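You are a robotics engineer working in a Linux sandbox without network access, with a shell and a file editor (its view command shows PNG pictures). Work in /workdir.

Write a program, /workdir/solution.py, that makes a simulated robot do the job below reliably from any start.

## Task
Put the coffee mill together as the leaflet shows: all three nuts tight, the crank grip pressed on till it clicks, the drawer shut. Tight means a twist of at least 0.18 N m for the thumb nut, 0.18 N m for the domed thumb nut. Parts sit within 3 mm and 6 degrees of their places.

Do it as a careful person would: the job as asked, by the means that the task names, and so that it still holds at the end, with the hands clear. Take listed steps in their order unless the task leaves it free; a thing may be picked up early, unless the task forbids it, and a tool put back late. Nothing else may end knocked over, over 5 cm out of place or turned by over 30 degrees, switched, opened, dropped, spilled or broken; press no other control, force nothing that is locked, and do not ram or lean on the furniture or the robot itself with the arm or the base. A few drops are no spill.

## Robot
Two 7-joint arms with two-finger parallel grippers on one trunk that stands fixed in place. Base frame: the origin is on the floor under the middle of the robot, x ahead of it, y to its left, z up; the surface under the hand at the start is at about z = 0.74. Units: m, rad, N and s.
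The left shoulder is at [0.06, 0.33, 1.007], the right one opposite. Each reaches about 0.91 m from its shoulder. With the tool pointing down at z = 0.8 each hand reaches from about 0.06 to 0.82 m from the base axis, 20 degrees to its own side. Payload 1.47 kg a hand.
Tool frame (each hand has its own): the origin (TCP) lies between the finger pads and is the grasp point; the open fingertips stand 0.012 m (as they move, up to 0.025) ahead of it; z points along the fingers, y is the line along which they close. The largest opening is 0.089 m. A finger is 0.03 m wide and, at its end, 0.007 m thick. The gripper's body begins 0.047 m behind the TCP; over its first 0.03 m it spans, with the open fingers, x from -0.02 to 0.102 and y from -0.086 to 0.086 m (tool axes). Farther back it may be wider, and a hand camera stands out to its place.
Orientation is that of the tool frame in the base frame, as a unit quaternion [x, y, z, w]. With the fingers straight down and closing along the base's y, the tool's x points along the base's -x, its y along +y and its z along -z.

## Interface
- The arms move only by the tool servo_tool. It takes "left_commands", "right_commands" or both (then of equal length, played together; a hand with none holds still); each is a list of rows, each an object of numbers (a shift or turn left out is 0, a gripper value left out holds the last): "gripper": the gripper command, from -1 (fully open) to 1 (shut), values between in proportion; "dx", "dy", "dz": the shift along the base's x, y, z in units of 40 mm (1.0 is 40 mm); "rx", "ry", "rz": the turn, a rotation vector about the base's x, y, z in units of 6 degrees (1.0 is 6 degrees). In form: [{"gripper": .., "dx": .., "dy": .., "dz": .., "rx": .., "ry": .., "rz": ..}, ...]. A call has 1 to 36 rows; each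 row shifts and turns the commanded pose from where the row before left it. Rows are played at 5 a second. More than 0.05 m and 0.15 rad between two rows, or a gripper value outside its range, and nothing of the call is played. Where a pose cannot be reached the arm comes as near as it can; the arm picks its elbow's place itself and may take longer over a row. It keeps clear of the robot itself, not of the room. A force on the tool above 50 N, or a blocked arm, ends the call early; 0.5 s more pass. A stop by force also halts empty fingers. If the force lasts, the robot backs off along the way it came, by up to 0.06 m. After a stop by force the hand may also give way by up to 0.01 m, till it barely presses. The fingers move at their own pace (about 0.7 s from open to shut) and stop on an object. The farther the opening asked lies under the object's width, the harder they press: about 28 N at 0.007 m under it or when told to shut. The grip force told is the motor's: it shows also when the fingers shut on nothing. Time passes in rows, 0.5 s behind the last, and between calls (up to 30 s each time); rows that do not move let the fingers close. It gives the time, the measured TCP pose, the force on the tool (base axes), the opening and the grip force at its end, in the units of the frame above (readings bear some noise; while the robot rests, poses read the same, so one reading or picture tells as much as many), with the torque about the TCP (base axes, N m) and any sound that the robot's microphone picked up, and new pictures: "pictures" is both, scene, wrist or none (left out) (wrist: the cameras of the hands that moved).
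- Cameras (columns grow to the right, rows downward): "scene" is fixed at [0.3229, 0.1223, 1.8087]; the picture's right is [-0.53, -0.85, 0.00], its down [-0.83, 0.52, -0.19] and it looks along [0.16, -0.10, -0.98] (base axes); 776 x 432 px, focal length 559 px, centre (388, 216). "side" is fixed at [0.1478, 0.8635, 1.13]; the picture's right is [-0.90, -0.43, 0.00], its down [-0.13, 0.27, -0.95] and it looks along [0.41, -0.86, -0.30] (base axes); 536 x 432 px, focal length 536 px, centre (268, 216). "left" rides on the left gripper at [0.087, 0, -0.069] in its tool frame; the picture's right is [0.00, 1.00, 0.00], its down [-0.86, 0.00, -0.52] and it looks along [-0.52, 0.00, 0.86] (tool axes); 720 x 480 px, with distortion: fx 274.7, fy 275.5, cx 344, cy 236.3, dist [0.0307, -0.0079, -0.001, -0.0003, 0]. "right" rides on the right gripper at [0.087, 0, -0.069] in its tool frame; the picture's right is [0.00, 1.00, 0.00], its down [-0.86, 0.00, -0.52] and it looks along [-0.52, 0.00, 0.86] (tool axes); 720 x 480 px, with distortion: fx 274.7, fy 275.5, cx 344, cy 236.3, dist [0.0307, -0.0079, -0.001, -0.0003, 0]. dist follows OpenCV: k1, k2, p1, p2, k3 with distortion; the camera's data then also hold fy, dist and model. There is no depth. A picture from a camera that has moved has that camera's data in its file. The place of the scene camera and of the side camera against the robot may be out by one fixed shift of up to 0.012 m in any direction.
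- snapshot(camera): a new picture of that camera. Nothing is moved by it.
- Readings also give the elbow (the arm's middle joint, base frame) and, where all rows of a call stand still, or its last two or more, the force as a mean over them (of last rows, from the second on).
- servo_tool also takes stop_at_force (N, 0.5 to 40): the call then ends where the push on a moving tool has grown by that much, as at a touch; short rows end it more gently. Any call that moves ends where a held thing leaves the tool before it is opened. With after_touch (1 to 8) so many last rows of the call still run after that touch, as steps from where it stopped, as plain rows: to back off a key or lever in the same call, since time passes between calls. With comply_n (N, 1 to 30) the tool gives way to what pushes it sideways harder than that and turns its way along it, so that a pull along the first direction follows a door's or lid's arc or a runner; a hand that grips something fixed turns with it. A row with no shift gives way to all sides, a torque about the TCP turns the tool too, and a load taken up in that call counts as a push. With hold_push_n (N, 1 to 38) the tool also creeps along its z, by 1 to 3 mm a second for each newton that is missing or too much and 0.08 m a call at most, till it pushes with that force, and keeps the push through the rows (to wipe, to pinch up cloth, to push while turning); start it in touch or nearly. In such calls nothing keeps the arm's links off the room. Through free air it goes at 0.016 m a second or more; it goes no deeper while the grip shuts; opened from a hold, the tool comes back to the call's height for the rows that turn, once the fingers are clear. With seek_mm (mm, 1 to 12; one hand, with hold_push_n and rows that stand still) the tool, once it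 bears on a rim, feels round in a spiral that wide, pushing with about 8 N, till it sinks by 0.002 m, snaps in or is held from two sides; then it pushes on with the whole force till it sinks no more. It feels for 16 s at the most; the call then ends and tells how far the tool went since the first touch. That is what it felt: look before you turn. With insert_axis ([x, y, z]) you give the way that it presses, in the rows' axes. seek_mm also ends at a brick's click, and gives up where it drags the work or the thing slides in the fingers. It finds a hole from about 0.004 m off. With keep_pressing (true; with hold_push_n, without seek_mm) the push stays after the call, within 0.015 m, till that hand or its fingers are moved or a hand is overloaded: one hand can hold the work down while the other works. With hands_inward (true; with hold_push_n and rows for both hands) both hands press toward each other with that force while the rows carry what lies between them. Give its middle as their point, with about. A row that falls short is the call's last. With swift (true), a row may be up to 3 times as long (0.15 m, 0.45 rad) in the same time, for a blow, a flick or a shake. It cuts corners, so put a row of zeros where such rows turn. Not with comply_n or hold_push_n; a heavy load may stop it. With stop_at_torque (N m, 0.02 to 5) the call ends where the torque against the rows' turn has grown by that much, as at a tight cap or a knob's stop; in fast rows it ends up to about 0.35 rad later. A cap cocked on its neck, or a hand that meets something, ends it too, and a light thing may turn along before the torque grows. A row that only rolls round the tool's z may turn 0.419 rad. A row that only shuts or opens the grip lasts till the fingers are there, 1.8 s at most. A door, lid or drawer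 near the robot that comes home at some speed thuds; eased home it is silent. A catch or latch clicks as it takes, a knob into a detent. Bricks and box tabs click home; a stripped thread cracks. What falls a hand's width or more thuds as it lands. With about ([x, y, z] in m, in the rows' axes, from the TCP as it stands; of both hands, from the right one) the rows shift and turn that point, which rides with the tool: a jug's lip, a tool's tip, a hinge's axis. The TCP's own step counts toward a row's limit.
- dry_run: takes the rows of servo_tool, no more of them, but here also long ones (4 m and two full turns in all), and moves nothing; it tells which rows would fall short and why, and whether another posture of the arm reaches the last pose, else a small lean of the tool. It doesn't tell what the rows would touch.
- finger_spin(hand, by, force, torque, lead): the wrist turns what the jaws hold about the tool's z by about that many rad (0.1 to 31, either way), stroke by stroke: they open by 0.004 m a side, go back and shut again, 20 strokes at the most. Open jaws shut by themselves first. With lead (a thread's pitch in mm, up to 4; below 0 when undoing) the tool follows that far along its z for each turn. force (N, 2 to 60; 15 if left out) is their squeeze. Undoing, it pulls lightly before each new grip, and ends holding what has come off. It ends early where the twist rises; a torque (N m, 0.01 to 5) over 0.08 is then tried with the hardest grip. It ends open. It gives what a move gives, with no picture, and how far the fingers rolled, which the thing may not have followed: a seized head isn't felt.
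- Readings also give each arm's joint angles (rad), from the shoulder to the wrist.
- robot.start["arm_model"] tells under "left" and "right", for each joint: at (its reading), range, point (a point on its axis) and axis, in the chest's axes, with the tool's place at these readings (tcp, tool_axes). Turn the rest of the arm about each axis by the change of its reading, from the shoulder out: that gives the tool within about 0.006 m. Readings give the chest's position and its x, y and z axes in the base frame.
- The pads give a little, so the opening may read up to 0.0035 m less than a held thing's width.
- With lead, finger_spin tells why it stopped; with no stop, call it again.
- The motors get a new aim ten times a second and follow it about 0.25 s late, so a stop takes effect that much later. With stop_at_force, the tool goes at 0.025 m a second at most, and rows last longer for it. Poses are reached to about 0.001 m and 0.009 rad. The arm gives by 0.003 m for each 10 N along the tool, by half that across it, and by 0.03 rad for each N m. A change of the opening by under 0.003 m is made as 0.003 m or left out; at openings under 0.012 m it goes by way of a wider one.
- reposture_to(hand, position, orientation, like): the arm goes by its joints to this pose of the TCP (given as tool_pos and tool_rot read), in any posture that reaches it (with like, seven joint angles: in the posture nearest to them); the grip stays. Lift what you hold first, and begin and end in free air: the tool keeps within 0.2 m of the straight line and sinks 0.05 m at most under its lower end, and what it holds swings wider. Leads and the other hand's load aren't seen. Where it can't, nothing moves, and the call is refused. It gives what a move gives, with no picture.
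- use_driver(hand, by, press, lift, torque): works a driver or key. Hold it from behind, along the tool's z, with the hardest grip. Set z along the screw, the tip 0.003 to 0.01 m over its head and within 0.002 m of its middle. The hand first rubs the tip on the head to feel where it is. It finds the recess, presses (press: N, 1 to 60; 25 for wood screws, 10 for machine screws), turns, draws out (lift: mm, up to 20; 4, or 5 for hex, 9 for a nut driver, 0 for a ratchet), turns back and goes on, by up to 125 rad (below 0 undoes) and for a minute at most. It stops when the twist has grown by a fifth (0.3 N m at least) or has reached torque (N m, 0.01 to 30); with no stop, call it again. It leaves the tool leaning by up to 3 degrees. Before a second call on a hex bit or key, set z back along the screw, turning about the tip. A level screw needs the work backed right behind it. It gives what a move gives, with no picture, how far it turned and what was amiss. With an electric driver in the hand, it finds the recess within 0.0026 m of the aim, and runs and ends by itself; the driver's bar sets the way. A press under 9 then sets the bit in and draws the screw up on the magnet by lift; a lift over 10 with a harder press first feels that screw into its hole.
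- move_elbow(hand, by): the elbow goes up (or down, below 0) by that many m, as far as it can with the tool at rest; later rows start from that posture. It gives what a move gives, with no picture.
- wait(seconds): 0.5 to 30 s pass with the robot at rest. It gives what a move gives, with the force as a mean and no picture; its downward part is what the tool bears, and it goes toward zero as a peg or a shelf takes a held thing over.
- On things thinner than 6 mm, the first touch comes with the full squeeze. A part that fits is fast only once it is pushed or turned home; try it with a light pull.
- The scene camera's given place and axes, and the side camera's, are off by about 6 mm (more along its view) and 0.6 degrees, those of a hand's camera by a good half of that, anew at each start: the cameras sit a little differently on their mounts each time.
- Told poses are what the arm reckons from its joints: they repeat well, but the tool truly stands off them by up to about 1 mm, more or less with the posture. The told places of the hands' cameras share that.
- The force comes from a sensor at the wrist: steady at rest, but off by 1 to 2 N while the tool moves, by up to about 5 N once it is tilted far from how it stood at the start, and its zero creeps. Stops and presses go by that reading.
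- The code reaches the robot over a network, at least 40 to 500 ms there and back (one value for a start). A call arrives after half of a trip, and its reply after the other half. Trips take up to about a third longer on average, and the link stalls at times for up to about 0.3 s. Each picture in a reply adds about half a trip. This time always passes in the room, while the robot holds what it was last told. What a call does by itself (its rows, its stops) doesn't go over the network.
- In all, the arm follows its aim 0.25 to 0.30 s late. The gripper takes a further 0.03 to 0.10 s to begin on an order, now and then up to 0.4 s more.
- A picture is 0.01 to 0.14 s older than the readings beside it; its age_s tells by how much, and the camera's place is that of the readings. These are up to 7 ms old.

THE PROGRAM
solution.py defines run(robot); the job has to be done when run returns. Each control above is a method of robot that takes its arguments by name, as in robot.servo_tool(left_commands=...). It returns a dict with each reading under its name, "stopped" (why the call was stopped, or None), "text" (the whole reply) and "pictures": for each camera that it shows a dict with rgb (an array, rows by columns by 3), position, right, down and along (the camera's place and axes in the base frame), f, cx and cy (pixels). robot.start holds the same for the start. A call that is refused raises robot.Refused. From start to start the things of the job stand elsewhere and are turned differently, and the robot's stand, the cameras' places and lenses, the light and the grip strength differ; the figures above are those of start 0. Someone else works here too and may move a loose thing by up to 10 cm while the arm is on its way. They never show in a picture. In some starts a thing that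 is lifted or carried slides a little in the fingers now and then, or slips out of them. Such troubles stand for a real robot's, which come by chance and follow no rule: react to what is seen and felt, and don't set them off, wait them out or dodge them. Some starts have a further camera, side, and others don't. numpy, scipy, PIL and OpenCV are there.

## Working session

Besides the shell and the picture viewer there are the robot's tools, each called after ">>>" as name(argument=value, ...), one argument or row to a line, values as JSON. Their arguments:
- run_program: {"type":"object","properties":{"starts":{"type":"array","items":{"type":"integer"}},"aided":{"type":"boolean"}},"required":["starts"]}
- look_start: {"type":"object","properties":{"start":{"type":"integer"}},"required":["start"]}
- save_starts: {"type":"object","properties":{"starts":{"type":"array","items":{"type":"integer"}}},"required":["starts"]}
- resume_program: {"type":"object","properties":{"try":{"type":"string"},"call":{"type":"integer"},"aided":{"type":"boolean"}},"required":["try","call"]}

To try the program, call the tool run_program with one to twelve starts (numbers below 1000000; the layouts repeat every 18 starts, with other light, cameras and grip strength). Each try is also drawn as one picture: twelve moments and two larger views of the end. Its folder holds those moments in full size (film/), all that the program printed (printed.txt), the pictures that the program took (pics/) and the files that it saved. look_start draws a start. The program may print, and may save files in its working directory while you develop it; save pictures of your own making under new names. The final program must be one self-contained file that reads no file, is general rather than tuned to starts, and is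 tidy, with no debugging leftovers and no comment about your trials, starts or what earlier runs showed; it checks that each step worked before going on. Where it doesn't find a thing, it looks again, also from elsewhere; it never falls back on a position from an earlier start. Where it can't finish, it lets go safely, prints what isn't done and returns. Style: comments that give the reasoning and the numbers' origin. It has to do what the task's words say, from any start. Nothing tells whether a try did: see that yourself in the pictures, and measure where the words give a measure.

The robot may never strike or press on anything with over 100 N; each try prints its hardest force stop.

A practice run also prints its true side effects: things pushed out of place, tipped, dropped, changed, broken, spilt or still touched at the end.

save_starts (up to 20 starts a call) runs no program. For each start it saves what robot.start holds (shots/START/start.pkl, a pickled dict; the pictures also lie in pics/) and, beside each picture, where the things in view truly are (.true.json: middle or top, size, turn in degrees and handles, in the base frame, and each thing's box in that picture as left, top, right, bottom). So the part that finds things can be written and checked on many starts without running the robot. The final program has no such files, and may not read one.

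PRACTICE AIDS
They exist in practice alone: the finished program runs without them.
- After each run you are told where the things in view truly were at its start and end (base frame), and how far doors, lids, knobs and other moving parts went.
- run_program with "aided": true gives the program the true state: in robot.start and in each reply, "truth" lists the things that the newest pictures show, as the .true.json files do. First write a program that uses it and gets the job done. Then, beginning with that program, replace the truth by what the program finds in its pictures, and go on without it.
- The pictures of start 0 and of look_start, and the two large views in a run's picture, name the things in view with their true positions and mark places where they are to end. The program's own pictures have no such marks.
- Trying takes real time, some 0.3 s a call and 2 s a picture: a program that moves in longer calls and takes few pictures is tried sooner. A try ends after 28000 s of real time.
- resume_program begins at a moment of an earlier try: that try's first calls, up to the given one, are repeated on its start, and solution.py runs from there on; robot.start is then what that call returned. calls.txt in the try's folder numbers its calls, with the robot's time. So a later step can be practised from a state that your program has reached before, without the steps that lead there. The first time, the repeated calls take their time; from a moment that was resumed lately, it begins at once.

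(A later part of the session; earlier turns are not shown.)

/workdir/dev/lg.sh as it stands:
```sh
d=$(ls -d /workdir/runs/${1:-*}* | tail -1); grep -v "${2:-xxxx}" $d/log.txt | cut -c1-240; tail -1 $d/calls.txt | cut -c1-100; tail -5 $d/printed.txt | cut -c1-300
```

>>> run_program(
  starts=[3,0,1],
  aided=true,
)

```text
start 3: the program ran to its end; ended at 549 s after 250 calls; force stops 0; side effects: none; picture: runs/027_start3/film.png
truly, at the start (base frame, m): coffee mill body middle [0.604, 0.097, 0.791], turned 167.0 degrees; burr spindle middle [0.464, -0.033, 0.808], turned -80.0 degrees; ring burr middle [0.577, -0.044, 0.76], turned 65.0 degrees; red hopper middle [0.541, -0.295, 0.772], turned -96.0 degrees; white bush middle [0.5, 0.443, 0.754], turned 64.0 degrees; thrust washer middle [0.575, -0.168, 0.752], turned -96.0 degrees; crank middle [0.454, -0.279, 0.764], turned -96.0 degrees; grounds drawer middle [0.625, 0.41, 0.772], turned -70.0 degrees; thumb nut middle [0.507, 0.385, 0.756], turned -12.0 degrees; thumb nut middle [0.575, 0.282, 0.756], turned -13.0 degrees; domed thumb nut middle [0.508, -0.16, 0.759], turned -100.0 degrees; crank grip middle [0.446, -0.192, 0.765], turned -10.0 degrees; grey drying board middle [0.522, -0.203, 0.748], turned -96.0 degrees
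truly, at the end (base frame, m): coffee mill body middle [0.492, 0.113, 0.791], turned -178.0 degrees; burr spindle middle [0.493, 0.113, 0.864], turned -85.0 degrees; ring burr middle [0.435, 0.283, 0.752], turned 27.0 degrees; red hopper middle [0.541, -0.295, 0.772], turned -96.0 degrees; white bush middle [0.5, 0.443, 0.754], turned 64.0 degrees; thrust washer middle [0.575, -0.168, 0.752], turned -96.0 degrees; crank middle [0.454, -0.279, 0.764], turned -96.0 degrees; grounds drawer middle [0.625, 0.41, 0.772], turned -70.0 degrees; thumb nut middle [0.507, 0.385, 0.756], turned -12.0 degrees; thumb nut middle [0.575, 0.282, 0.756], turned -13.0 degrees; domed thumb nut middle [0.508, -0.16, 0.759], turned -100.0 degrees; crank grip middle [0.446, -0.192, 0.765], turned -10.0 degrees; grey drying board middle [0.566, 0.366, 0.744], turned -79.0 degrees; grey drying board middle [0.522, -0.203, 0.748], turned -96.0 degrees
Trouble: there is no place to set the ring down
Trouble: stopped in row 3 (left hand): it sank and bears again, or is held from two sides; the commanded pose is now the measured one
Trouble: there is no place to set the ring down
Trouble: there is no place to set the ring down
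Trouble: there is no place to set the ring down
Trouble: there is no place to set the ring down
gave up fit the ring

start 0: the program crashed; ended at 407 s after 171 calls; force stops 0; side effects: cm spindle is still touched; picture: runs/027_start0/film.png
truly, at the start (base frame, m): coffee mill body middle [0.597, 0.098, 0.791], turned 82.0 degrees; burr spindle middle [0.447, -0.031, 0.808], turned -178.0 degrees; ring burr middle [0.642, -0.049, 0.758], turned 78.0 degrees; red hopper middle [0.568, -0.275, 0.772], turned -90.0 degrees; white bush middle [0.61, 0.423, 0.754], turned 25.0 degrees; thrust washer middle [0.425, -0.2, 0.744], turned -95.0 degrees; crank middle [0.468, -0.23, 0.765], turned 92.0 degrees; grounds drawer middle [0.49, 0.403, 0.772], turned 159.0 degrees; thumb nut middle [0.636, 0.311, 0.756], turned -63.0 degrees; thumb nut middle [0.591, 0.246, 0.756], turned -65.0 degrees; domed thumb nut middle [0.446, -0.125, 0.759], turned 116.0 degrees; crank grip middle [0.509, -0.112, 0.765], turned 163.0 degrees; grey drying board middle [0.54, -0.185, 0.748], turned -90.0 degrees; grey drying board middle [0.57, 0.34, 0.744], turned -90.0 degrees
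truly, at the end (base frame, m): coffee mill body middle [0.481, 0.106, 0.791], turned -179.0 degrees; burr spindle middle [0.341, 0.439, 1.016], turned 155.0 degrees; red hopper middle [0.568, -0.275, 0.772], turned -90.0 degrees; white bush middle [0.61, 0.423, 0.754], turned 25.0 degrees; thrust washer middle [0.425, -0.2, 0.744], turned -95.0 degrees; crank middle [0.468, -0.23, 0.765], turned 92.0 degrees; grounds drawer middle [0.49, 0.403, 0.772], turned 159.0 degrees; thumb nut middle [0.636, 0.311, 0.756], turned -63.0 degrees; thumb nut middle [0.591, 0.246, 0.756], turned -65.0 degrees; domed thumb nut middle [0.446, -0.125, 0.759], turned 116.0 degrees; crank grip middle [0.509, -0.112, 0.765], turned 163.0 degrees; grey drying board middle [0.57, 0.34, 0.744], turned -90.0 degrees; grey drying board middle [0.54, -0.185, 0.748], turned -90.0 degrees; coffee mill leaflet middle [0.873, 0.118, 0.873], turned -95.0 degrees
Trouble: stopped in row 3 (left hand): it sank and bears again, or is held from two sides; the commanded pose is now the measured one
Trouble: there is no place to set the spindle down
Trouble: there is no place to set the spindle down
Trouble: there is no place to set the spindle down
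Trouble: there is no place to set the spindle down
Trouble: there is no place to set the spindle down
gave up fit the spindle
Trouble: there is no place to set the spindle down
Trouble: there is no place to set the spindle down
Trouble: there is no place to set the spindle down
Trouble: there is no place to set the spindle down
Trouble: there is no place to set the spindle down
Trouble: there is no place to set the spindle down
Traceback (most recent call last):
  File "solution.py", line 1974, in run
    job.persist(job.back_off); log('END cpu', round(time.process_time() - _T0))
    ~~~~~~~~~~~^^^^^^^^^^^^^^
  File "solution.py", line 1518, in persist
    raise Trouble("it went wrong six times")
<run_path>.Trouble: it went wrong six times

start 1: the program crashed; ended at 433 s after 182 calls; force stops 0; side effects: cm spindle is still touched; picture: runs/027_start1/film.png
truly, at the start (base frame, m): coffee mill body middle [0.638, 0.201, 0.791], turned -88.0 degrees; burr spindle middle [0.515, 0.064, 0.808], turned 31.0 degrees; ring burr middle [0.621, 0.024, 0.76], turned 170.0 degrees; red hopper middle [0.618, -0.175, 0.772], turned -90.0 degrees; white bush middle [0.529, 0.438, 0.75], turned 108.0 degrees; thrust washer middle [0.65, -0.056, 0.752], turned 96.0 degrees; crank middle [0.483, -0.156, 0.753], turned 88.0 degrees; grounds drawer middle [0.692, 0.53, 0.772], turned -46.0 degrees; thumb nut middle [0.568, 0.543, 0.756], turned 102.0 degrees; thumb nut middle [0.66, 0.32, 0.748], turned -27.0 degrees; domed thumb nut middle [0.473, 0.001, 0.751], turned 63.0 degrees; crank grip middle [0.709, -0.069, 0.757], turned -76.0 degrees; grey drying board middle [0.59, -0.085, 0.748], turned -90.0 degrees; grey drying board middle [0.629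, 0.468, 0.744], turned -84.0 degrees
truly, at the end (base frame, m): coffee mill body middle [0.499, 0.195, 0.791], turned -168.0 degrees; burr spindle middle [0.341, 0.439, 1.014], turned -13.0 degrees; ring burr middle [0.621, 0.024, 0.76], turned 170.0 degrees; red hopper middle [0.618, -0.175, 0.772], turned -90.0 degrees; white bush middle [0.529, 0.438, 0.75], turned 108.0 degrees; thrust washer middle [0.65, -0.056, 0.752], turned 96.0 degrees; crank middle [0.483, -0.156, 0.753], turned 88.0 degrees; grounds drawer middle [0.692, 0.53, 0.772], turned -46.0 degrees; thumb nut middle [0.568, 0.543, 0.756], turned 102.0 degrees; thumb nut middle [0.66, 0.32, 0.748], turned -27.0 degrees; domed thumb nut middle [0.473, 0.001, 0.751], turned 63.0 degrees; crank grip middle [0.709, -0.069, 0.757], turned -76.0 degrees; grey drying board middle [0.59, -0.085, 0.748], turned -90.0 degrees; grey drying board middle [0.629, 0.468, 0.744], turned -84.0 degrees
Trouble: stopped in row 3 (left hand): it sank and bears again, or is held from two sides; the commanded pose is now the measured one
Trouble: there is no place to set the spindle down
Trouble: there is no place to set the spindle down
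Trouble: there is no place to set the spindle down
Trouble: there is no place to set the spindle down
Trouble: there is no place to set the spindle down
gave up fit the spindle
Trouble: there is no place to set the spindle down
Trouble: there is no place to set the spindle down
Trouble: there is no place to set the spindle down
Trouble: there is no place to set the spindle down
Trouble: there is no place to set the spindle down
Trouble: there is no place to set the spindle down
Traceback (most recent call last):
  File "solution.py", line 1974, in run
    job.persist(job.back_off); log('END cpu', round(time.process_time() - _T0))
    ~~~~~~~~~~~^^^^^^^^^^^^^^
  File "solution.py", line 1518, in persist
    raise Trouble("it went wrong six times")
<run_path>.Trouble: it went wrong six times
```

```bash
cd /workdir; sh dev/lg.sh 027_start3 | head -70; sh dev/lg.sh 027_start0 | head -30
```

```text
[0 0s] STEP 0 find the parts cpu 6
[28 60s] survey body [603.  98. 791.] | hopper [ 541. -295.  772.] | leaflet [817.  32. 873.] | big board [ 522. -203.  748.] | small board [565. 366. 741.] | drawer [624. 410. 768.] | ring [576. -43. 758.] | washer [ 575. -167.  752.] | nu
[28 60s] STEP 1 stand the body ready cpu 115
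[34 108s]   mill [602.7  98.5] err [-1.4  1.5 -0.1] lean 0/0 yaw 0.3
[35 108s]   plan body l t0 s-79 > l t0 s-58 0+0+1
[46 125s]   picked w 46.8 F [-0.1  0.2 -7.5]
[52 133s]     . stop_at_force True [ -0.2  -0.1 -21.8] z 839.0 F [-0.5 -0.2 -7.3] Tz 0.01 w 46.8
[54 135s]   put [490. 115. 740.] lean 0 held 0.48 [0.4 0.2 0.2] [-0.   0.2  0.1]
[59 145s]   mill [490.6 113.9] err [-1.4  0.9 -0.2] lean 0/0 yaw 0.7
[59 145s] STEP 2 fit the spindle cpu 118
[65 160s]   close spindle 0.43 err [-0.9  1.6 -0.4] lean 0/0
[66 160s]   plan spindle l t0 s4 > l t0 s-16 0+0+0
[77 183s]   picked w 9.2 F [-0.3  0.2 -1. ]
[80 187s]   sight held 0.32 [-0.1  0.3  0.4] [-0.1  0.7 -0.1] err [-2.2  1.3 -1. ] lean 0/0 | base err [-1.   0.1  0.1] lean 0/0 yaw 0.5 rel [-1.2  1.2 -1.1]
[86 192s]   sight held 0.32 [-0.1 -0.   0.7] [ 0.   0.7 -0. ] err [-3.2  2.2 -1.7] lean 1/0 | base err [-1.3  0.2  0.2] lean 0/0 yaw 0.6 rel [-1.8  2.  -1.9]
[90 197s]     . stop_at_force True [ -0.1   0.4 -17.7] z 890.4 F [-0.2  0.7  0.6] Tz 0.0 w 9.2
[90 197s]   work_in True [ 0.5  0.5 -1.4] F [-0.2  0.7  0.6]
[96 209s]   seated True spindle err [-2.9  0.8 -0.1] lean 0/0 | mill err [-1.9  0.7 -0. ] lean 0/0 yaw 0.5
[96 209s] STEP 3 fit the ring cpu 127
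[103 223s]   close ring 0.66 err [-2.4  0.6 -1.2] lean 180/0
[103 223s] TROUBLE in fetch there is no place to set the ring down
[119 260s]   seated False ring err [-2.4  0.6 -1.2] lean 180/0 | mill err [0.1 1.2 0.5] lean 0/0 yaw 0.7
[126 275s]   close ring 0.66 err [-1.   1.   0.1] lean 0/0
[128 284s]   plan ring l t30 s74 > l t30 s20 1+3+2
[138 300s]   picked w 50.4 F [-0.4 -0.3 -1.2]
[141 305s]   sight held 0.39 [-0.   0.3 -0.2] [ 0.1 -0.5 -0.1] err [-1.3  0.2 -0.1] lean 0/0 | base err [-1.2  0.3  0.4] lean 0/0 yaw 0.7 rel [-0.1 -0.1 -0.5]
[147 314s]   sight held 0.33 [-0.4  0.2  0.3] [-0.2 -0.2 -0.5] err [-1.8  0.6 -1.4] lean 0/1 | base err [-1.1  0.8 -0.3] lean 0/0 yaw 0.7 rel [-0.7 -0.2 -1.1]
[149 316s]     . stop_at_force True [ 0.7  0.3 -2.2] z 868.1 F [-0.7  0.1  0. ] Tz 0.01 w 50.4
[150 321s]    ! servo_tool {'stopped': 'stopped in row 3 (left hand): it sank and bears again, or is held from two sides; the commanded pose is now the measured one', 'the left tool went since the first touch': [-0.0006, 0.0003, -0.0113], '
[150 321s] TROUBLE in work_in stopped in row 3 (left hand): it sank and bears again, or is held from two sides; the commanded pose is now the measured one
[168 358s]     . stop_at_force True [  1.1   0.3 -20.4] z 776.6 F [-0.5 -0.3  0.1] Tz 0.04 w 50.4
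[170 361s]   put [433. 283. 740.] lean 0 held 0.37 [ 0.  -0.   0.2] [0.1 0.6 0.2]
[176 374s]   seated False ring err [-2.  0.  0.] lean 0/0 | mill err [-1.6  1.  -0.5] lean 0/0 yaw 0.5
[183 389s]   close ring 0.59 err [-2.1  0.8 -1. ] lean 180/0
[183 389s] TROUBLE in fetch there is no place to set the ring down
[197 422s]   seated False ring err [-2.1  0.8 -1. ] lean 180/0 | mill err [-1.5  1.2 -0.5] lean 0/0 yaw 0.5
[204 439s]   close ring 0.64 err [-1.7  0.7 -1.3] lean 180/0
[204 439s] TROUBLE in fetch there is no place to set the ring down
[217 473s]   seated False ring err [-1.7  0.7 -1.3] lean 180/0 | mill err [-1.5  1.  -0.4] lean 0/0 yaw 0.6
[224 490s]   close ring 0.62 err [-1.7  1.  -1.1] lean 180/0
[224 490s] TROUBLE in fetch there is no place to set the ring down
[240 530s]   seated False ring err [-1.7  1.  -1.1] lean 180/0 | mill err [-1.8  0.9 -0.2] lean 0/0 yaw 0.5
[247 541s]   close ring 0.60 err [-2.2  0.7 -1.4] lean 180/0
[247 541s] TROUBLE in fetch there is no place to set the ring down
[247 541s] GAVE UP it went wrong six times
[250 549s] END cpu 163
250 549.4 s servo_tool
Trouble: there is no place to set the ring down
Trouble: there is no place to set the ring down
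Trouble: there is no place to set the ring down
Trouble: there is no place to set the ring down
gave up fit the ring
[0 0s] STEP 0 find the parts cpu 6
[28 62s] survey body [596. 100. 791.] | hopper [ 568. -273.  772.] | leaflet [846. 122. 875.] | big board [ 540. -184.  748.] | small board [570. 341. 741.] | drawer [490. 404. 770.] | ring [640. -47. 759.] | washer [ 425. -198.  745.] | nu
[28 62s] STEP 1 stand the body ready cpu 104
[34 112s]   mill [596.8  98.5] err [-0.3  0.4 -0. ] lean 0/0 yaw 0.2
[35 112s]   plan body l t0 s-73 > l t0 s33 0+0+1
[48 128s]   picked w 46.9 F [ 0.1  0.1 -8.8]
[53 136s]     . stop_at_force True [ -0.4   0.1 -19.5] z 839.7 F [ 0.6  0.4 -7.5] Tz -0.05 w 46.9
[55 138s]   put [481. 106. 740.] lean 0 held 0.42 [ 1.  -0.6 -0.1] [0.2 0.4 0.6]
[60 150s]   mill [480.8 106.1] err [-0.2  0.1 -0.2] lean 0/0 yaw -0.3
[60 150s] STEP 2 fit the spindle cpu 107
[66 167s]   close spindle 0.47 err [-0.3  0.8 -1.5] lean 0/0
[67 167s]   plan spindle l t0 s-1 > l t0 s6 0+0+0
[72 185s]   picked w 9.1 F [ 0.4  0.1 -1.4]
[75 189s]   sight held 0.32 [-0.7  0.  -0.1] [-0.2 -0.2 -0.1] err [-1.3  0.5 -1. ] lean 0/0 | base err [ 1.  -0.3  0.1] lean 0/0 yaw -0.1 rel [-2.2  0.8 -1.1]
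[81 194s]   sight held 0.29 [-0.7 -0.2  1.2] [ 0.  -0.2  0. ] err [-1.   2.  -2.7] lean 0/0 | base err [ 0.7 -0.1  0. ] lean 0/0 yaw -0.1 rel [-1.7  2.  -2.7]
[84 199s]     . stop_at_force True [  0.2  -0.2 -11.5] z 895.2 F [ 0.1 -0.1  0.3] Tz 0.0 w 9.1
[85 203s]    ! servo_tool {'stopped': 'stopped in row 3 (left hand): it sank and bears again, or is held from two sides; the commanded pose is now the measured one', 'the left tool went since the first touch': [-0.0002, 0.0008, -0.0077], 's
[85 203s] TROUBLE in work_in stopped in row 3 (left hand): it sank and bears again, or is held from two sides; the commanded pose is now the measured one
[94 222s] TROUBLE in put_aside there is no place to set the spindle down
[102 241s] TROUBLE in put_aside there is no place to set the spindle down
[111 261s] TROUBLE in put_aside there is no place to set the spindle down
[119 280s] TROUBLE in put_aside there is no place to set the spindle down
[128 302s] TROUBLE in put_aside there is no place to set the spindle down
[128 302s] GAVE UP it went wrong six times
[128 302s] TROUBLE in put_aside there is no place to set the spindle down
[137 325s] TROUBLE in put_aside there is no place to set the spindle down
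[145 345s] TROUBLE in put_aside there is no place to set the spindle down
[153 364s] TROUBLE in put_aside there is no place to set the spindle down
[162 386s] TROUBLE in put_aside there is no place to set the spindle down
[171 407s] TROUBLE in put_aside there is no place to set the spindle down
```

```bash
cd /workdir; wc -l src/*; cat src/a_base.py src/e_arm.py
```

```text
   86 src/a_base.py
  156 src/b_shapes.py
  281 src/c_see.py
  260 src/d_find.py
  171 src/e_arm.py
  171 src/f_plan.py
  194 src/g_bench.py
  199 src/h_handle.py
  338 src/i_job.py
 1856 total
"""Puts the coffee mill together with two arms, by sight and touch."""
import copy
import functools
import itertools
import math

import cv2
import numpy as np
from scipy import ndimage
from scipy.linalg import block_diag
from scipy.spatial.transform import Rotation

MM = 0.001
DEG = math.pi / 180
X, Y, Z = np.eye(3)
TABLE = 0.74                # height of the table top, from the task
HANDS = ("left", "right")


# ---------------------------------------------------------------- poses
# A pose is a 4 x 4 matrix that takes points of a part or a tool to the base frame.

def shift(*offset):
    pose = np.eye(4)
    pose[:3, 3] = np.hstack(offset)
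    return pose


def turn(axis, angle=1.0):
    pose = np.eye(4)
    pose[:3, :3] = Rotation.from_rotvec(np.asarray(axis) * angle).as_matrix()
    return pose


def raised(pose, height):
    return shift(0, 0, height) @ pose


def inverse(pose):
    back = np.eye(4)
    back[:3, :3] = pose[:3, :3].T
    back[:3, 3] = -pose[:3, 3] @ pose[:3, :3]
    return back


def carry(pose, points):
    return points @ pose[:3, :3].T + pose[:3, 3]


def nudged(pose, step):
    """The pose shifted by step[:3] and turned about its own origin by step[3:], in base axes."""
    return shift(pose[:3, 3] + step[:3]) @ turn(step[3:]) @ shift(-pose[:3, 3]) @ pose


def difference(pose, start):
    """The step that nudges start to pose."""
    return np.r_[pose[:3, 3] - start[:3, 3],
                 Rotation.from_matrix(pose[:3, :3] @ start[:3, :3].T).as_rotvec()]


def heading(pose):
    return math.atan2(pose[1, 0], pose[0, 0])


def lean(pose):
    return math.acos(np.clip(pose[2, 2], -1, 1))


def wrap(angle, period=2 * math.pi):
    return (angle + period / 2) % period - period / 2


def dot(a, b):
    return (a * b).sum(-1)


def norm(vectors):
    return np.linalg.norm(vectors, axis=-1)


def unit(vectors):
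    return vectors / (norm(vectors)[..., None] + 1e-12)


def grid(*axes):
    return np.stack(np.meshgrid(*axes, indexing="ij"), -1)


# ---------------------------------------------------------------- the arms

class Trouble(Exception):
    """A step didn't go as it should; the message says how."""


DOWN = turn(Y, 180 * DEG)                   # the tool straight down, its camera towards the robot
SHOULDER = np.array([0.06, 0.33, 1.007])    # the left one
# From robot.start["arm_model"]: the two long links, the angle between the forearm's link and its
# axis, and where the wrist's centre lies from the TCP.
UPPER_ARM, FOREARM, KINK, WRIST_BACK, WRIST_ASIDE = 0.2977, 0.3512, 12.75 * DEG, 0.247, 0.076
ROW_UNITS = np.repeat([40 * MM, 6 * DEG], 3)


def pointing(around, tilt=0.0):
    """The tool turned about the vertical, with its camera's side raised by the tilt."""
    return turn(Z, around) @ turn(Y, tilt) @ DOWN


def swing(tool):
    """The tool's lean from straight down, as a rotation vector."""
    axis = np.cross(-Z, tool[:3, 2])
    return unit(axis) * math.atan2(norm(axis), -tool[2, 2])


def yaw(tools):
    """The tool's turn about the vertical, leaving its swing aside."""
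    return np.arctan2(-tools[..., 1, 0] - tools[..., 0, 1], tools[..., 1, 1] - tools[..., 0, 0])


class Posture:
    """How an arm stands, elbow up, for each of some tool poses."""

    def __init__(self, shoulder, tools):
        x, _, z, tcp = np.moveaxis(tools[..., :3, :], -1, 0)
        hinge = unit(np.cross(Z, tcp - WRIST_BACK * z - shoulder))
        for _ in range(4):      # the wrist's place and its hinge depend on each other
            aside = unit(np.cross(z, hinge))
            self.wrist = tcp - WRIST_BACK * z - WRIST_ASIDE * aside
            span, line = norm(self.wrist - shoulder), unit(self.wrist - shoulder)
            level = unit(np.cross(Z, line))
            dip = KINK + np.arccos(((span ** 2 + FOREARM ** 2 - UPPER_ARM ** 2) / (2 * span * FOREARM)).clip(-1, 1))
            self.forearm = line * np.cos(dip)[..., None] + np.cross(level, line) * np.sin(dip)[..., None]
            hinge = np.cross(self.forearm, z)
            hinge = unit(hinge * np.sign(dot(hinge, level))[..., None] + 0.1 * level)
        self.slack = UPPER_ARM + FOREARM - span
        self.bearing = np.arctan2(*(tcp - shoulder)[..., 1::-1].T).T
        self.spin = wrap(yaw(tools) - self.bearing + 180 * DEG)     # 0 with the camera on the far side
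        self.roll = np.arccos(dot(hinge, level).clip(-1, 1))                                    # joint 5
        self.bend = np.arctan2(dot(np.cross(self.forearm, z), hinge), dot(self.forearm, z))     # joint 6
        self.twist = np.arctan2(dot(np.cross(aside, x), z), dot(aside, x))                      # joint 7


class Arm:
    """One arm with its gripper and its camera, and what it read last."""

    def __init__(self, robot, name):
        self.robot, self.name, self.side = robot, name, 1 if name == "left" else -1
        self.shoulder = SHOULDER * (1, self.side, 1)
        self.home = shift(0.34, 0.44 * self.side, 1.04) @ pointing(110 * DEG * self.side)
        self.eye, self.bias, self.heard = Eye(), np.zeros(3), ""
        self.part = self.grasp = None       # what it holds, and the tool's pose in that part's frame
        self.read(robot.start)

    def ask(self, control, **arguments):
        try:
            return getattr(self.robot, control)(**arguments)
        except self.robot.Refused as refusal:
            raise Trouble(f"{control} was refused: {refusal}") from refusal

    def read(self, reply):
        place, quaternion, self.force, self.torque, self.joints, self.width = (
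            np.array(reply[f"{self.name}_{key}"])[()]
            for key in ("tool_pos", "tool_rot", "wrist_force", "ft_torque", "joint angles", "gripper_width"))
        self.tool = shift(place + self.bias) @ turn(Rotation.from_quat(quaternion).as_rotvec())
        self.heard += str(reply.get("heard") or "")
        if self.part:
            self.hold(self.part, self.grasp)

    def hold(self, part, grasp):
        self.part, self.grasp = part, grasp
        part.move(self.tool @ inverse(grasp))

    def look(self):
        view = View(self.ask("snapshot", camera=self.name)["pictures"][self.name], self.eye, self.width)
        # The told TCP strays from the told camera by about a millimetre; things are placed by the camera.
        stray = (view.told @ inverse(CAMERA))[:3, 3] - self.tool[:3, 3]
        self.bias, self.tool = self.bias + stray, shift(stray) @ self.tool
        return view

    def rows(self, steps, width=None):
        grip = {} if width is None else {"gripper": max(1 - float(width) / 0.0445, -1)}
        return [dict(zip(("dx", "dy", "dz", "rx", "ry", "rz"), (step / ROW_UNITS).tolist()), **grip) for step in steps]

    def steps(self, poses):
        return [difference(b, a) for a, b in zip([self.tool, *poses], poses)]

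    def reaches(self, poses):
        """Whether the robot itself finds that the tool can go through the poses."""
        rows = self.rows(self.steps(poses[::-(len(poses) // 36 + 1)][::-1]))
        return not any("short" in key for key in self.ask("dry_run", **{f"{self.name}_commands": rows}))

    def send(self, steps, width=None, **options):
        """Shifts and turns the tool by the steps, one a row. True if a stop that was asked for ended it."""
        rows = self.rows(steps, width)
        for first in range(0, len(rows), 36):
            reply = self.ask("servo_tool", **{f"{self.name}_commands": rows[first:first + 36]}, **options)
            self.read(reply)
            if reply["stopped"] and "asked" not in reply["stopped"]:
                raise Trouble(reply["stopped"])
            if any("out of reach" in key for key in reply):
                raise Trouble(f"the {self.name} arm can't reach there")
            if reply["stopped"]:
                return True
        return False

    def play(self, poses, width=None, **options):
        return self.send(self.steps(poses), width, **options)

    def path(self, start, goal, step, unwind=False):
        """Poses on the straight way, a row apart.

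        Joint 7 ends 5 degrees short of a half turn to either side; with unwind the tool turns
        the way round that keeps off that gap.
        """
        way, sway, spin = goal[:3, 3] - start[:3, 3], swing(goal) - swing(start), wrap(yaw(goal) - yaw(start))
        if unwind:
            first, last = Posture(self.shoulder, start), Posture(self.shoulder, goal)
            spin = last.bearing - first.bearing + last.spin - first.spin
        count = int(max(norm(way) / step, (abs(spin) + norm(sway)) / 0.14)) + 1
        return [shift(start[:3, 3] + share * way) @ turn(swing(start) + share * sway) @ pointing(yaw(start) + share * spin)
                for share in np.arange(1, count + 1) / count]

    def move(self, goal, width=None, step=25 * MM, **options):
        return self.play(self.path(self.tool, goal, step), width, **options)

    def rise(self, height):
        self.move(raised(self.tool, height), step=min(height / 4, 15 * MM))

    def feel(self, goal, force=4, step=4 * MM):
        """Moves slowly till it touches something: the reading is off by up to 2 N on the way."""
        return self.move(goal, step=step, stop_at_force=force)

    def settle(self, goal):
        """The joints move in steps of about a millimetre at the tool, so this takes a few goes."""
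        for _ in range(4):
            if norm(difference(goal, self.tool) * (1, 1, 0.3, 0.08, 0.08, 0.08)) < 0.6 * MM:
                return
            self.move(goal, step=10 * MM)

    def unwind(self):
        """Brings elbow and wrist back to the posture that the plans reckon with."""
        if max(abs(self.joints[2]), abs(self.joints[4])) > 0.3:
            # Joints 2, 4 and 6 as they stand at home with the elbow straight up.
            like = [-0.37, -0.62, 0, 2.38, 0, 1.38, -1.6]
            self.read(self.ask("reposture_to", hand=self.name, position=self.home[:3, 3].tolist(), like=like,
                               orientation=Rotation.from_matrix(self.home[:3, :3]).as_quat().tolist()))

    def grip(self, width):
        self.send([np.zeros(6)], width)

    def let_go(self, width):
        self.part = None
        self.grip(width)

    def holds(self, kind):
        """Whether the fingers stand at the part's width; the pads give by up to 3.5 mm."""
        width = HOLDS[kind][0] * MM
        return max(width - 4 * MM, 1.5 * MM) < self.width < width + 3 * MM
```

```bash
cd /workdir; cat src/i_job.py
```

```text
# ---------------------------------------------------------------- putting the mill together

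# For each part, in mm: the height of its seat in the mill, how far above that it first meets the mill, and
# how far above it the part is let go. Nuts rest on their threads, and the grip on its catch; ring, bush and
# washer are guided by then and drop the last bit, which keeps the fingers off the mill.
SEATS = {"spindle": (64, 8, 0), "ring": (72, 14, 7), "hopper": (86, 59.5, 0), "nut": (91, 11, 6),
         "bush": (134, 49.5, 4), "washer": (146, 37.5, 2), "crank": (154, 29.5, 0), "dome": (172, 11.5, 6),
         "grip": (157.2, 15.8, 2)}
TIGHT = 0.27        # N m: half as much again as the task asks, and under the 0.3 at which the pads slip
GIVE = 0.15 * MM    # the arm gives so far for each newton across the tool


def sideways(spin=0.0, *offset):
    """A step of the tool: a turn about the vertical, and a shift."""
    return np.r_[np.hstack(offset) if offset else np.zeros(3), 0, 0, spin]


class Job(Handler):
    """The leaflet's steps."""

    def part(self, kind):
        return next(part for part in self.mill.riders if part.kind == kind)

    def site_costs(self, poses):
        """How well each pose of the body suits the work.

        The left hand turns all three nuts. With the body turned 141 degrees from that arm's bearing,
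        each stud leaves it the widest swing, the slot faces it, and the crank points between the arms.
        """
        middles = poses[:, :2, 3]
        bearings = np.arctan2(*(middles - self.left.shoulder[:2]).T[::-1])
        askew = wrap(np.arctan2(poses[:, 1, 0], poses[:, 0, 0]) - bearings + 141 * DEG)
        left, right = (norm(middles - arm.shoulder[:2]) for arm in self.arms)
        costs = (askew / (20 * DEG)) ** 4 + ((left - 0.53) / 0.08) ** 4 + (right / 0.66) ** 12
        for part in self.loose():
            points = part.skin[:60]
            gaps = norm((np.abs(placed(np.linalg.inv(poses), points)[..., :2]) - 0.0725).clip(0)).min(1)
            costs += (0.035 / gaps.clip(MM)) ** 2
        return costs

    def site(self):
        """The best pose for the body on bare wood."""
        body = self.mill
        free = (self.bare | within(body.middle, 0.115)) & (self.relief(body).heights(MAP, 3) < TABLE + MM) \
            & (ndimage.distance_transform_edt(self.top) * MAP_CELL > 0.02)
        places = MAP[::3, ::3][(free & within(self.left.shoulder, 0.64) & within(self.right.shoulder, 0.75))[::3, ::3]]
        poses = np.array([shift(place) @ turn(Z, math.atan2(*(place - self.left.shoulder)[1::-1]) + angle * DEG)
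                          for place in places for angle in range(-161, -120, 10)] + [body.pose])
        sole = placed(poses, grid(*[np.linspace(-0.075, 0.075, 12)] * 2, [0]).reshape(-1, 3))
        cells = ((sole - MAP[0, 0]) / MAP_CELL + 0.5).astype(int)[..., :2].clip(0, np.array(free.shape) - 1)
        poses = poses[np.r_[free[cells[:-1, :, 0], cells[:-1, :, 1]].all(1), True]]
        return poses[self.site_costs(poses).argmin()]

    def place_body(self):
        body = self.mill
        self.orient_mill()
        for _ in range(3):
            site = self.site()
            now, best = self.site_costs(np.array([body.pose, site]))
            if now < best + 2:
                return
            grasps, relief = Grasps(body), self.relief(body)
            self.bare |= within(body.middle, 0.11)
            self.carry_over(body, grasps, *(Holds(self.arms, grasps, [pose], relief) for pose in (body.pose, site)))
            self.orient_mill()
        raise Trouble("the body doesn't come to stand as it should")

    def sight(self, arm, base):
        """One picture that shows both how the part sits in the hand and where its base stands."""
        view, guess = arm.look(), base.at(base.pose)
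        others = self.others(base)
        arm.hold(arm.part, fit_held(arm.part, arm.grasp, [view])[1])
        fit([guess], [view], others, (2.5, 1.2, 0.7), doubt((2, 2, 0.3), (0.1, 0.1, 1 if base is self.mill else 4)))
        if not arm.holds(arm.part.kind) or match(guess, [view], others) < FAINT:
            raise Trouble(f"the {arm.part.kind} or the {base.kind} is no longer where it was")
        base.move(guess.pose)

    def line_up(self, arm, base, seat, height):
        """Brings the held part to a height above its seat, which is given in the base's frame."""
        self.travel(arm, raised(base.pose @ seat, height) @ arm.grasp)
        self.sight(arm, base)
        goal = raised(base.pose @ seat, height) @ arm.grasp
        arm.settle(raised(goal, max(arm.tool[2, 3] - goal[2, 3], 0)))
        if arm.feel(goal, step=5 * MM):
            raise Trouble(f"something is in the way of the {arm.part.kind}")
        self.sight(arm, base)
        arm.settle(raised(base.pose @ seat, height) @ arm.grasp)

    def work_in(self, arm, pose):
        """Lowers the held part to the pose, feeling for the way where it catches. True if it gets there."""
        part, down = arm.part, {"hold_push_n": 3, "insert_axis": [0, 0, -1]}

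        def left():
            return part.pose[2, 3] - pose[2, 3]

        for _ in range(4):
            arm.feel(raised(arm.tool, -left() - (0 if part.kind in ("ring", "bush", "washer") else 3 * MM)), step=2 * MM)
            stuck = left()
            if stuck < 2.5 * MM:
                return True
            # The hopper's holes must find the studs, and the crank the flats of the hexagon, 60 degrees apart.
            if part.kind in ("hopper", "crank") and stuck < 20 * MM:
                sweep = [-1.2] * 30 + [1.2] * 60 if part.kind == "crank" else [-0.25] * 10 + [0.25] * 20 + [-0.25] * 10
                for first in range(0, len(sweep), 5):
                    hub = (part.pose[:3, 3] - arm.tool[:3, 3]).tolist()
                    arm.send([sideways(angle * DEG) for angle in sweep[first:first + 5]], about=hub, **down)
                    if left() < stuck - 3 * MM:
                        break
            if left() > stuck - 2 * MM:
                arm.send([np.zeros(6)] * 3, seek_mm=4, **down)
            if left() > stuck - 1.5 * MM:
                break
        return False

    def is_seated(self, part, base, seat, slack=0.0):
        """Looks whether the part is at its seat, or up to the slack above it, and notes it if so."""
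        views = self.locate_mill(self.look_round(part.at(base.pose @ seat), 2, without=part))
        if base is not self.mill:
            fit([base], views, self.others(base), prior=doubt(1, (0.3, 0.3, 4)))
        goal = base.pose @ seat
        guess = part.at(raised(goal, slack))
        fit([guess], views, self.others(part), (2.5, 1.2, 0.7), doubt(3, 4))
        off = difference(guess.pose, goal)
        seated = match(guess, views, self.others(part)) > FAINT and norm(off[:2]) < 3 * MM \
            and -3 * MM < off[2] < slack + 3 * MM and norm(off[3:5]) < 6 * DEG
        self.note(part, seated)
        if seated:      # only the crank is free to stand otherwise than its seat
            part.move(raised(goal, slack) @ turn(Z, off[5] * (part.kind == "crank")))
        return seated

    def note(self, part, mounted):
        for group in (self.things, self.mill.riders):
            if part in group:
                group.remove(part)
        (self.mill.riders if mounted else self.things).append(part)

    def mount(self, part, base, seat):
        """Brings a part from the table to its seat."""
        _, entry, release = np.array(SEATS[part.kind]) * MM
        arm, goal, opening = self.fetch(part, raised(base.pose @ seat, release), 38 * DEG * (part.kind == "crank"))
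        target = inverse(base.pose) @ goal
        for _ in range(3):
            self.line_up(arm, base, target, entry - release + 8 * MM)
            if self.work_in(arm, base.pose @ target):
                break
        else:
            raise Trouble(f"the {part.kind} doesn't go on")
        if part.kind == "crank":        # turned back, with the spindle, to point as in the leaflet
            hub = (part.pose[:3, 3] - arm.tool[:3, 3]).tolist()
            arm.send([sideways(wrap(heading(base.pose @ seat) - heading(part.pose)) / 8)] * 8, about=hub)
        arm.let_go(opening)

    def install(self, part, x=0.0, y=0.0):
        """Fits a part x and y mm off the axis of the mill or, for the grip, of the crank's hub, and makes it fast."""
        base = self.part("crank") if part.kind == "grip" else self.mill
        height, _, release = np.array(SEATS[part.kind]) * MM
        seat = shift(x * MM, y * MM, TABLE + height - base.pose[2, 3])
        finish = {"nut": self.fasten, "dome": self.fasten, "grip": self.press_grip}.get(part.kind)
        slack = release if finish else 0
        if not (self.setbacks and self.is_seated(part, base, seat, slack)):
            self.mount(part, base, seat)
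            if not self.is_seated(part, base, seat, slack):
                raise Trouble(f"the {part.kind} doesn't sit in its place")
        if finish:
            finish(part)
            if not self.is_seated(part, base, seat):
                raise Trouble(f"the {part.kind} isn't down on its seat")

    def descend(self, arm, goal, width, alone=True):
        """Takes an empty hand down to a tight spot."""
        self.travel(arm, goal, width, alone)
        arm.settle(raised(goal, arm.tool[2, 3] - goal[2, 3]))
        if arm.feel(goal):
            raise Trouble(f"something is in the way of the {arm.name} hand")
        arm.settle(goal)

    def swing_round(self, nut, hindrance=None):
        """The left tool's pose at the start of a stroke on the nut, and the angle that it may turn from there."""
        arm, axis = self.left, np.r_[nut.pose[:2, 3], TABLE + SEATS[nut.kind][0] * MM]
        behind = math.atan2(*(axis - arm.shoulder)[1::-1]) + 180 * DEG
        # The fingertips reach down to 6 mm above the seat: they hold the knurl all along its way.
        tools = np.array([raised(shift(axis), 6 * MM + finger_reach(0.025)) @ pointing(behind + angle * DEG)
                          for angle in range(-160, 161, 5)])
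        able = (strain(arm, tools) < np.inf) & (hand_clearance(arm, tools, self.relief(nut), 0.034, 0.025) > 2.5 * MM)
        if hindrance:
            able &= hindrance.gap(placed(tools, hand_points(0.034, 0.025)), hindrance.WIDE) > 5 * MM
        runs, _ = ndimage.label(able)
        run = np.flatnonzero(runs == np.bincount(runs, able).argmax())
        if not able.any() or len(run) < 8:
            raise Trouble(f"the left hand has no room to turn the {nut.kind}")
        spare = max(len(run) - 25, 0) // 2      # 120 degrees a stroke are enough
        return tools[run[-1 - spare]], (len(run) - 1 - 2 * spare) * 5 * DEG

    def screw(self, nut, hindrance=None):
        """Turns a nut down, stroke by stroke, till the wrist feels it tight."""
        arm = self.left
        start, stroke = self.swing_round(nut, hindrance)
        self.descend(arm, start, 0.034, alone=not hindrance)
        count, snug, twist = math.ceil(stroke / (22 * DEG)), False, 0
        for _ in range(round(12 * 2 * math.pi / stroke)):       # the threads are six turns long
            rest_force, rest_torque = arm.force, arm.torque
            arm.grip(0 if snug else 0.018)
            if not arm.holds(nut.kind):
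                raise Trouble(f"the fingers missed the {nut.kind}")
            if snug:
                # The twist grows by up to 0.035 N m a degree, too fast for a stop that comes 0.25 s late.
                for _ in range(int(stroke / (2 * DEG))):
                    arm.send([sideways(-2 * DEG)])
                    twist = arm.torque[2] - rest_torque[2]
                    if twist > TIGHT:
                        break
                snug = twist > 0.06
            else:       # the pitch is 1 mm
                snug = arm.send([sideways(-stroke / count, 0, 0, -stroke / count / (2 * math.pi) * MM)] * count,
                                stop_at_torque=0.12)
            # A push from the side shows that the hand isn't on the nut's axis.
            start = shift((arm.force - rest_force) * GIVE * (1, 1, 0)) @ start
            arm.grip(0.034)
            if twist > 0.8 * TIGHT:         # a weak grip slips a little sooner
                break
            arm.send([sideways(wrap(yaw(start) - yaw(arm.tool)) / count)] * count)
            arm.settle(start)
        else:
            raise Trouble(f"the {nut.kind} doesn't get tight")
        nut.move(shift(nut.pose[:2, 3], TABLE + SEATS[nut.kind][0] * MM))

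    def fork_crank(self):
        """Puts the right hand's fingers to both sides of the crank's pin, nearly level to leave the left hand room."""
        arm, crank, relief = self.right, self.part("crank"), self.relief()
        pin = carry(crank.pose, np.array([THROW, 0, 17]) * MM)
        tools = np.array([shift(pin) @ pointing(heading(crank.pose) + skew * DEG, tilt * DEG) @ shift(0, 0, -0.012)
                          for skew in range(-45, 46, 15) for tilt in (55, 65, 75)])
        costs = strain(arm, tools) + crowding(hand_clearance(arm, tools, relief, 0.03, 0.013)) \
            + 6 * (1 + dot(tools[:, :3, 2], crank.pose[:3, 0])) + self.whim(len(tools))
        self.park(self.left)
        for fork in tools[np.argsort(costs)[:np.isfinite(costs).sum()]]:
            if arm.reaches(sum(self.route(arm, arm.tool, fork, relief), []) + [fork]):
                self.descend(arm, fork, 0.03)
                return arm.grip(0.0125)
        raise Trouble("the right hand can't hold the crank")

    def fasten(self, nut):
        """Screws a nut tight. The spindle would turn along with the domed one, so the crank is held meanwhile."""
        if nut.kind == "nut":
            return self.screw(nut)
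        self.fork_crank()
        self.screw(nut, Relief([carry(self.right.tool, hand_points(0.013, 0.013))]))
        self.park(self.left)
        self.right.grip(0.03)

    def shut_tool(self, tools):
        """The arm and the one of the tool poses that suit shut fingers best."""
        relief = self.relief()
        costs = np.array([strain(arm, tools) + crowding(hand_clearance(arm, raised(tools, 10 * MM), relief, 0, 0))
                          for arm in self.arms]) + self.whim((2, len(tools)))
        if costs.min() == np.inf:
            raise Trouble("no hand can push there")
        return self.arms[cheapest(costs)[0]], tools[cheapest(costs)[1]]

    def press_grip(self, grip):
        """Presses on the grip's top with shut fingers, as it would slide between the pads, till it clicks."""
        top = carry(grip.pose, grip.shape.high[2] * Z)
        arm, tool = self.shut_tool(np.array([raised(shift(top), finger_reach(0)) @ around @ DOWN
                                             for around in headings(15)]))
        self.descend(arm, raised(tool, 6 * MM), 0)
        if not arm.feel(raised(tool, -6 * MM), step=2 * MM):
            raise Trouble("the fingers missed the grip")
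        for force in (12, 20, 27, 33, 38):
            if not self.clicked():
                arm.send([np.zeros(6)] * 12, hold_push_n=force)
        arm.rise(30 * MM)
        if not self.clicked():
            raise Trouble("the grip doesn't click")

    def clicked(self):
        return any(sound in arm.heard for arm in self.arms for sound in ("snap", "click"))

    def insert_drawer(self, drawer):
        """Slides the drawer half-way in, 3 mm above the slot's floor: as far as the fingers on its wall allow."""
        outside, halfway = shift(0, -0.145, 0.016), shift(0, -0.068, 0.016)
        arm, _, opening = self.fetch(drawer, self.mill.pose @ halfway)
        self.line_up(arm, self.mill, outside, 0)
        if arm.feel(self.mill.pose @ halfway @ arm.grasp, step=3 * MM):
            arm.move(self.mill.pose @ outside @ arm.grasp, step=10 * MM)
            raise Trouble("the drawer doesn't go into its slot")
        arm.feel(raised(arm.tool, -7 * MM), 2.5, 1.5 * MM)
        arm.let_go(opening)
        self.note(drawer, True)
        arm.rise(40 * MM)

    def install_drawer(self, drawer):
        """Puts the drawer in and pushes its knob. There is no catch, and the mill itself slides at about 10 N."""
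        if drawer not in self.mill.riders:
            self.insert_drawer(drawer)
        arm, tool = self.shut_tool(np.array([self.mill.pose @ shift(0, -0.175, 0.052) @ pointing(90 * DEG, tilt * DEG)
                                             for tilt in (-20, -25)]))
        inward, seat = self.mill.pose[:3, 1], shift(0, -0.0212, 0.013)
        self.descend(arm, tool, 0)
        # With the drawer shut the TCP stands 110 mm from the mill's axis.
        arm.feel(shift(0.072 * inward) @ tool, 5, 1.5 * MM)
        arm.move(shift(-0.03 * inward) @ arm.tool, step=10 * MM)
        drawer.move(self.mill.pose @ seat)
        if not self.is_seated(drawer, self.mill, seat):
            self.note(drawer, True)     # it is in the slot all the same, and needs another push
            raise Trouble("the drawer isn't shut")

    def steps(self):
        """The leaflet's steps in their order: what each is called, and the call that does it."""
        yield "find the parts", self.survey
        yield "stand the body ready", self.place_body
        for kind in ("spindle", "ring", "hopper"):
            yield f"fit the {kind}", self.install, self.loose(kind)[0]
        for nut, side in zip(self.loose("nut"), (1, -1)):
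            yield "screw a thumb nut on", self.install, nut, side * STUD, side * STUD
        for kind in ("bush", "washer", "crank", "dome"):
            yield f"fit the {kind}", self.install, self.loose(kind)[0]
        for arm in self.arms:
            arm.heard = ""      # from here on a click is the grip's
        yield "press the grip on", self.install, self.loose("grip")[0], THROW
        yield "put the drawer in", self.install_drawer, self.loose("drawer")[0]


def run(robot):
    job = Job(robot)
    for name, *call in job.steps():
        try:
            job.persist(*call)
        except Trouble as trouble:
            print(f"Not done: {name} ({trouble}), and the leaflet's steps after that.")
            break
    else:
        print("The mill is put together.")
    try:
        job.persist(job.back_off)
    except Trouble:
        print("The hands couldn't be brought clear.")
```

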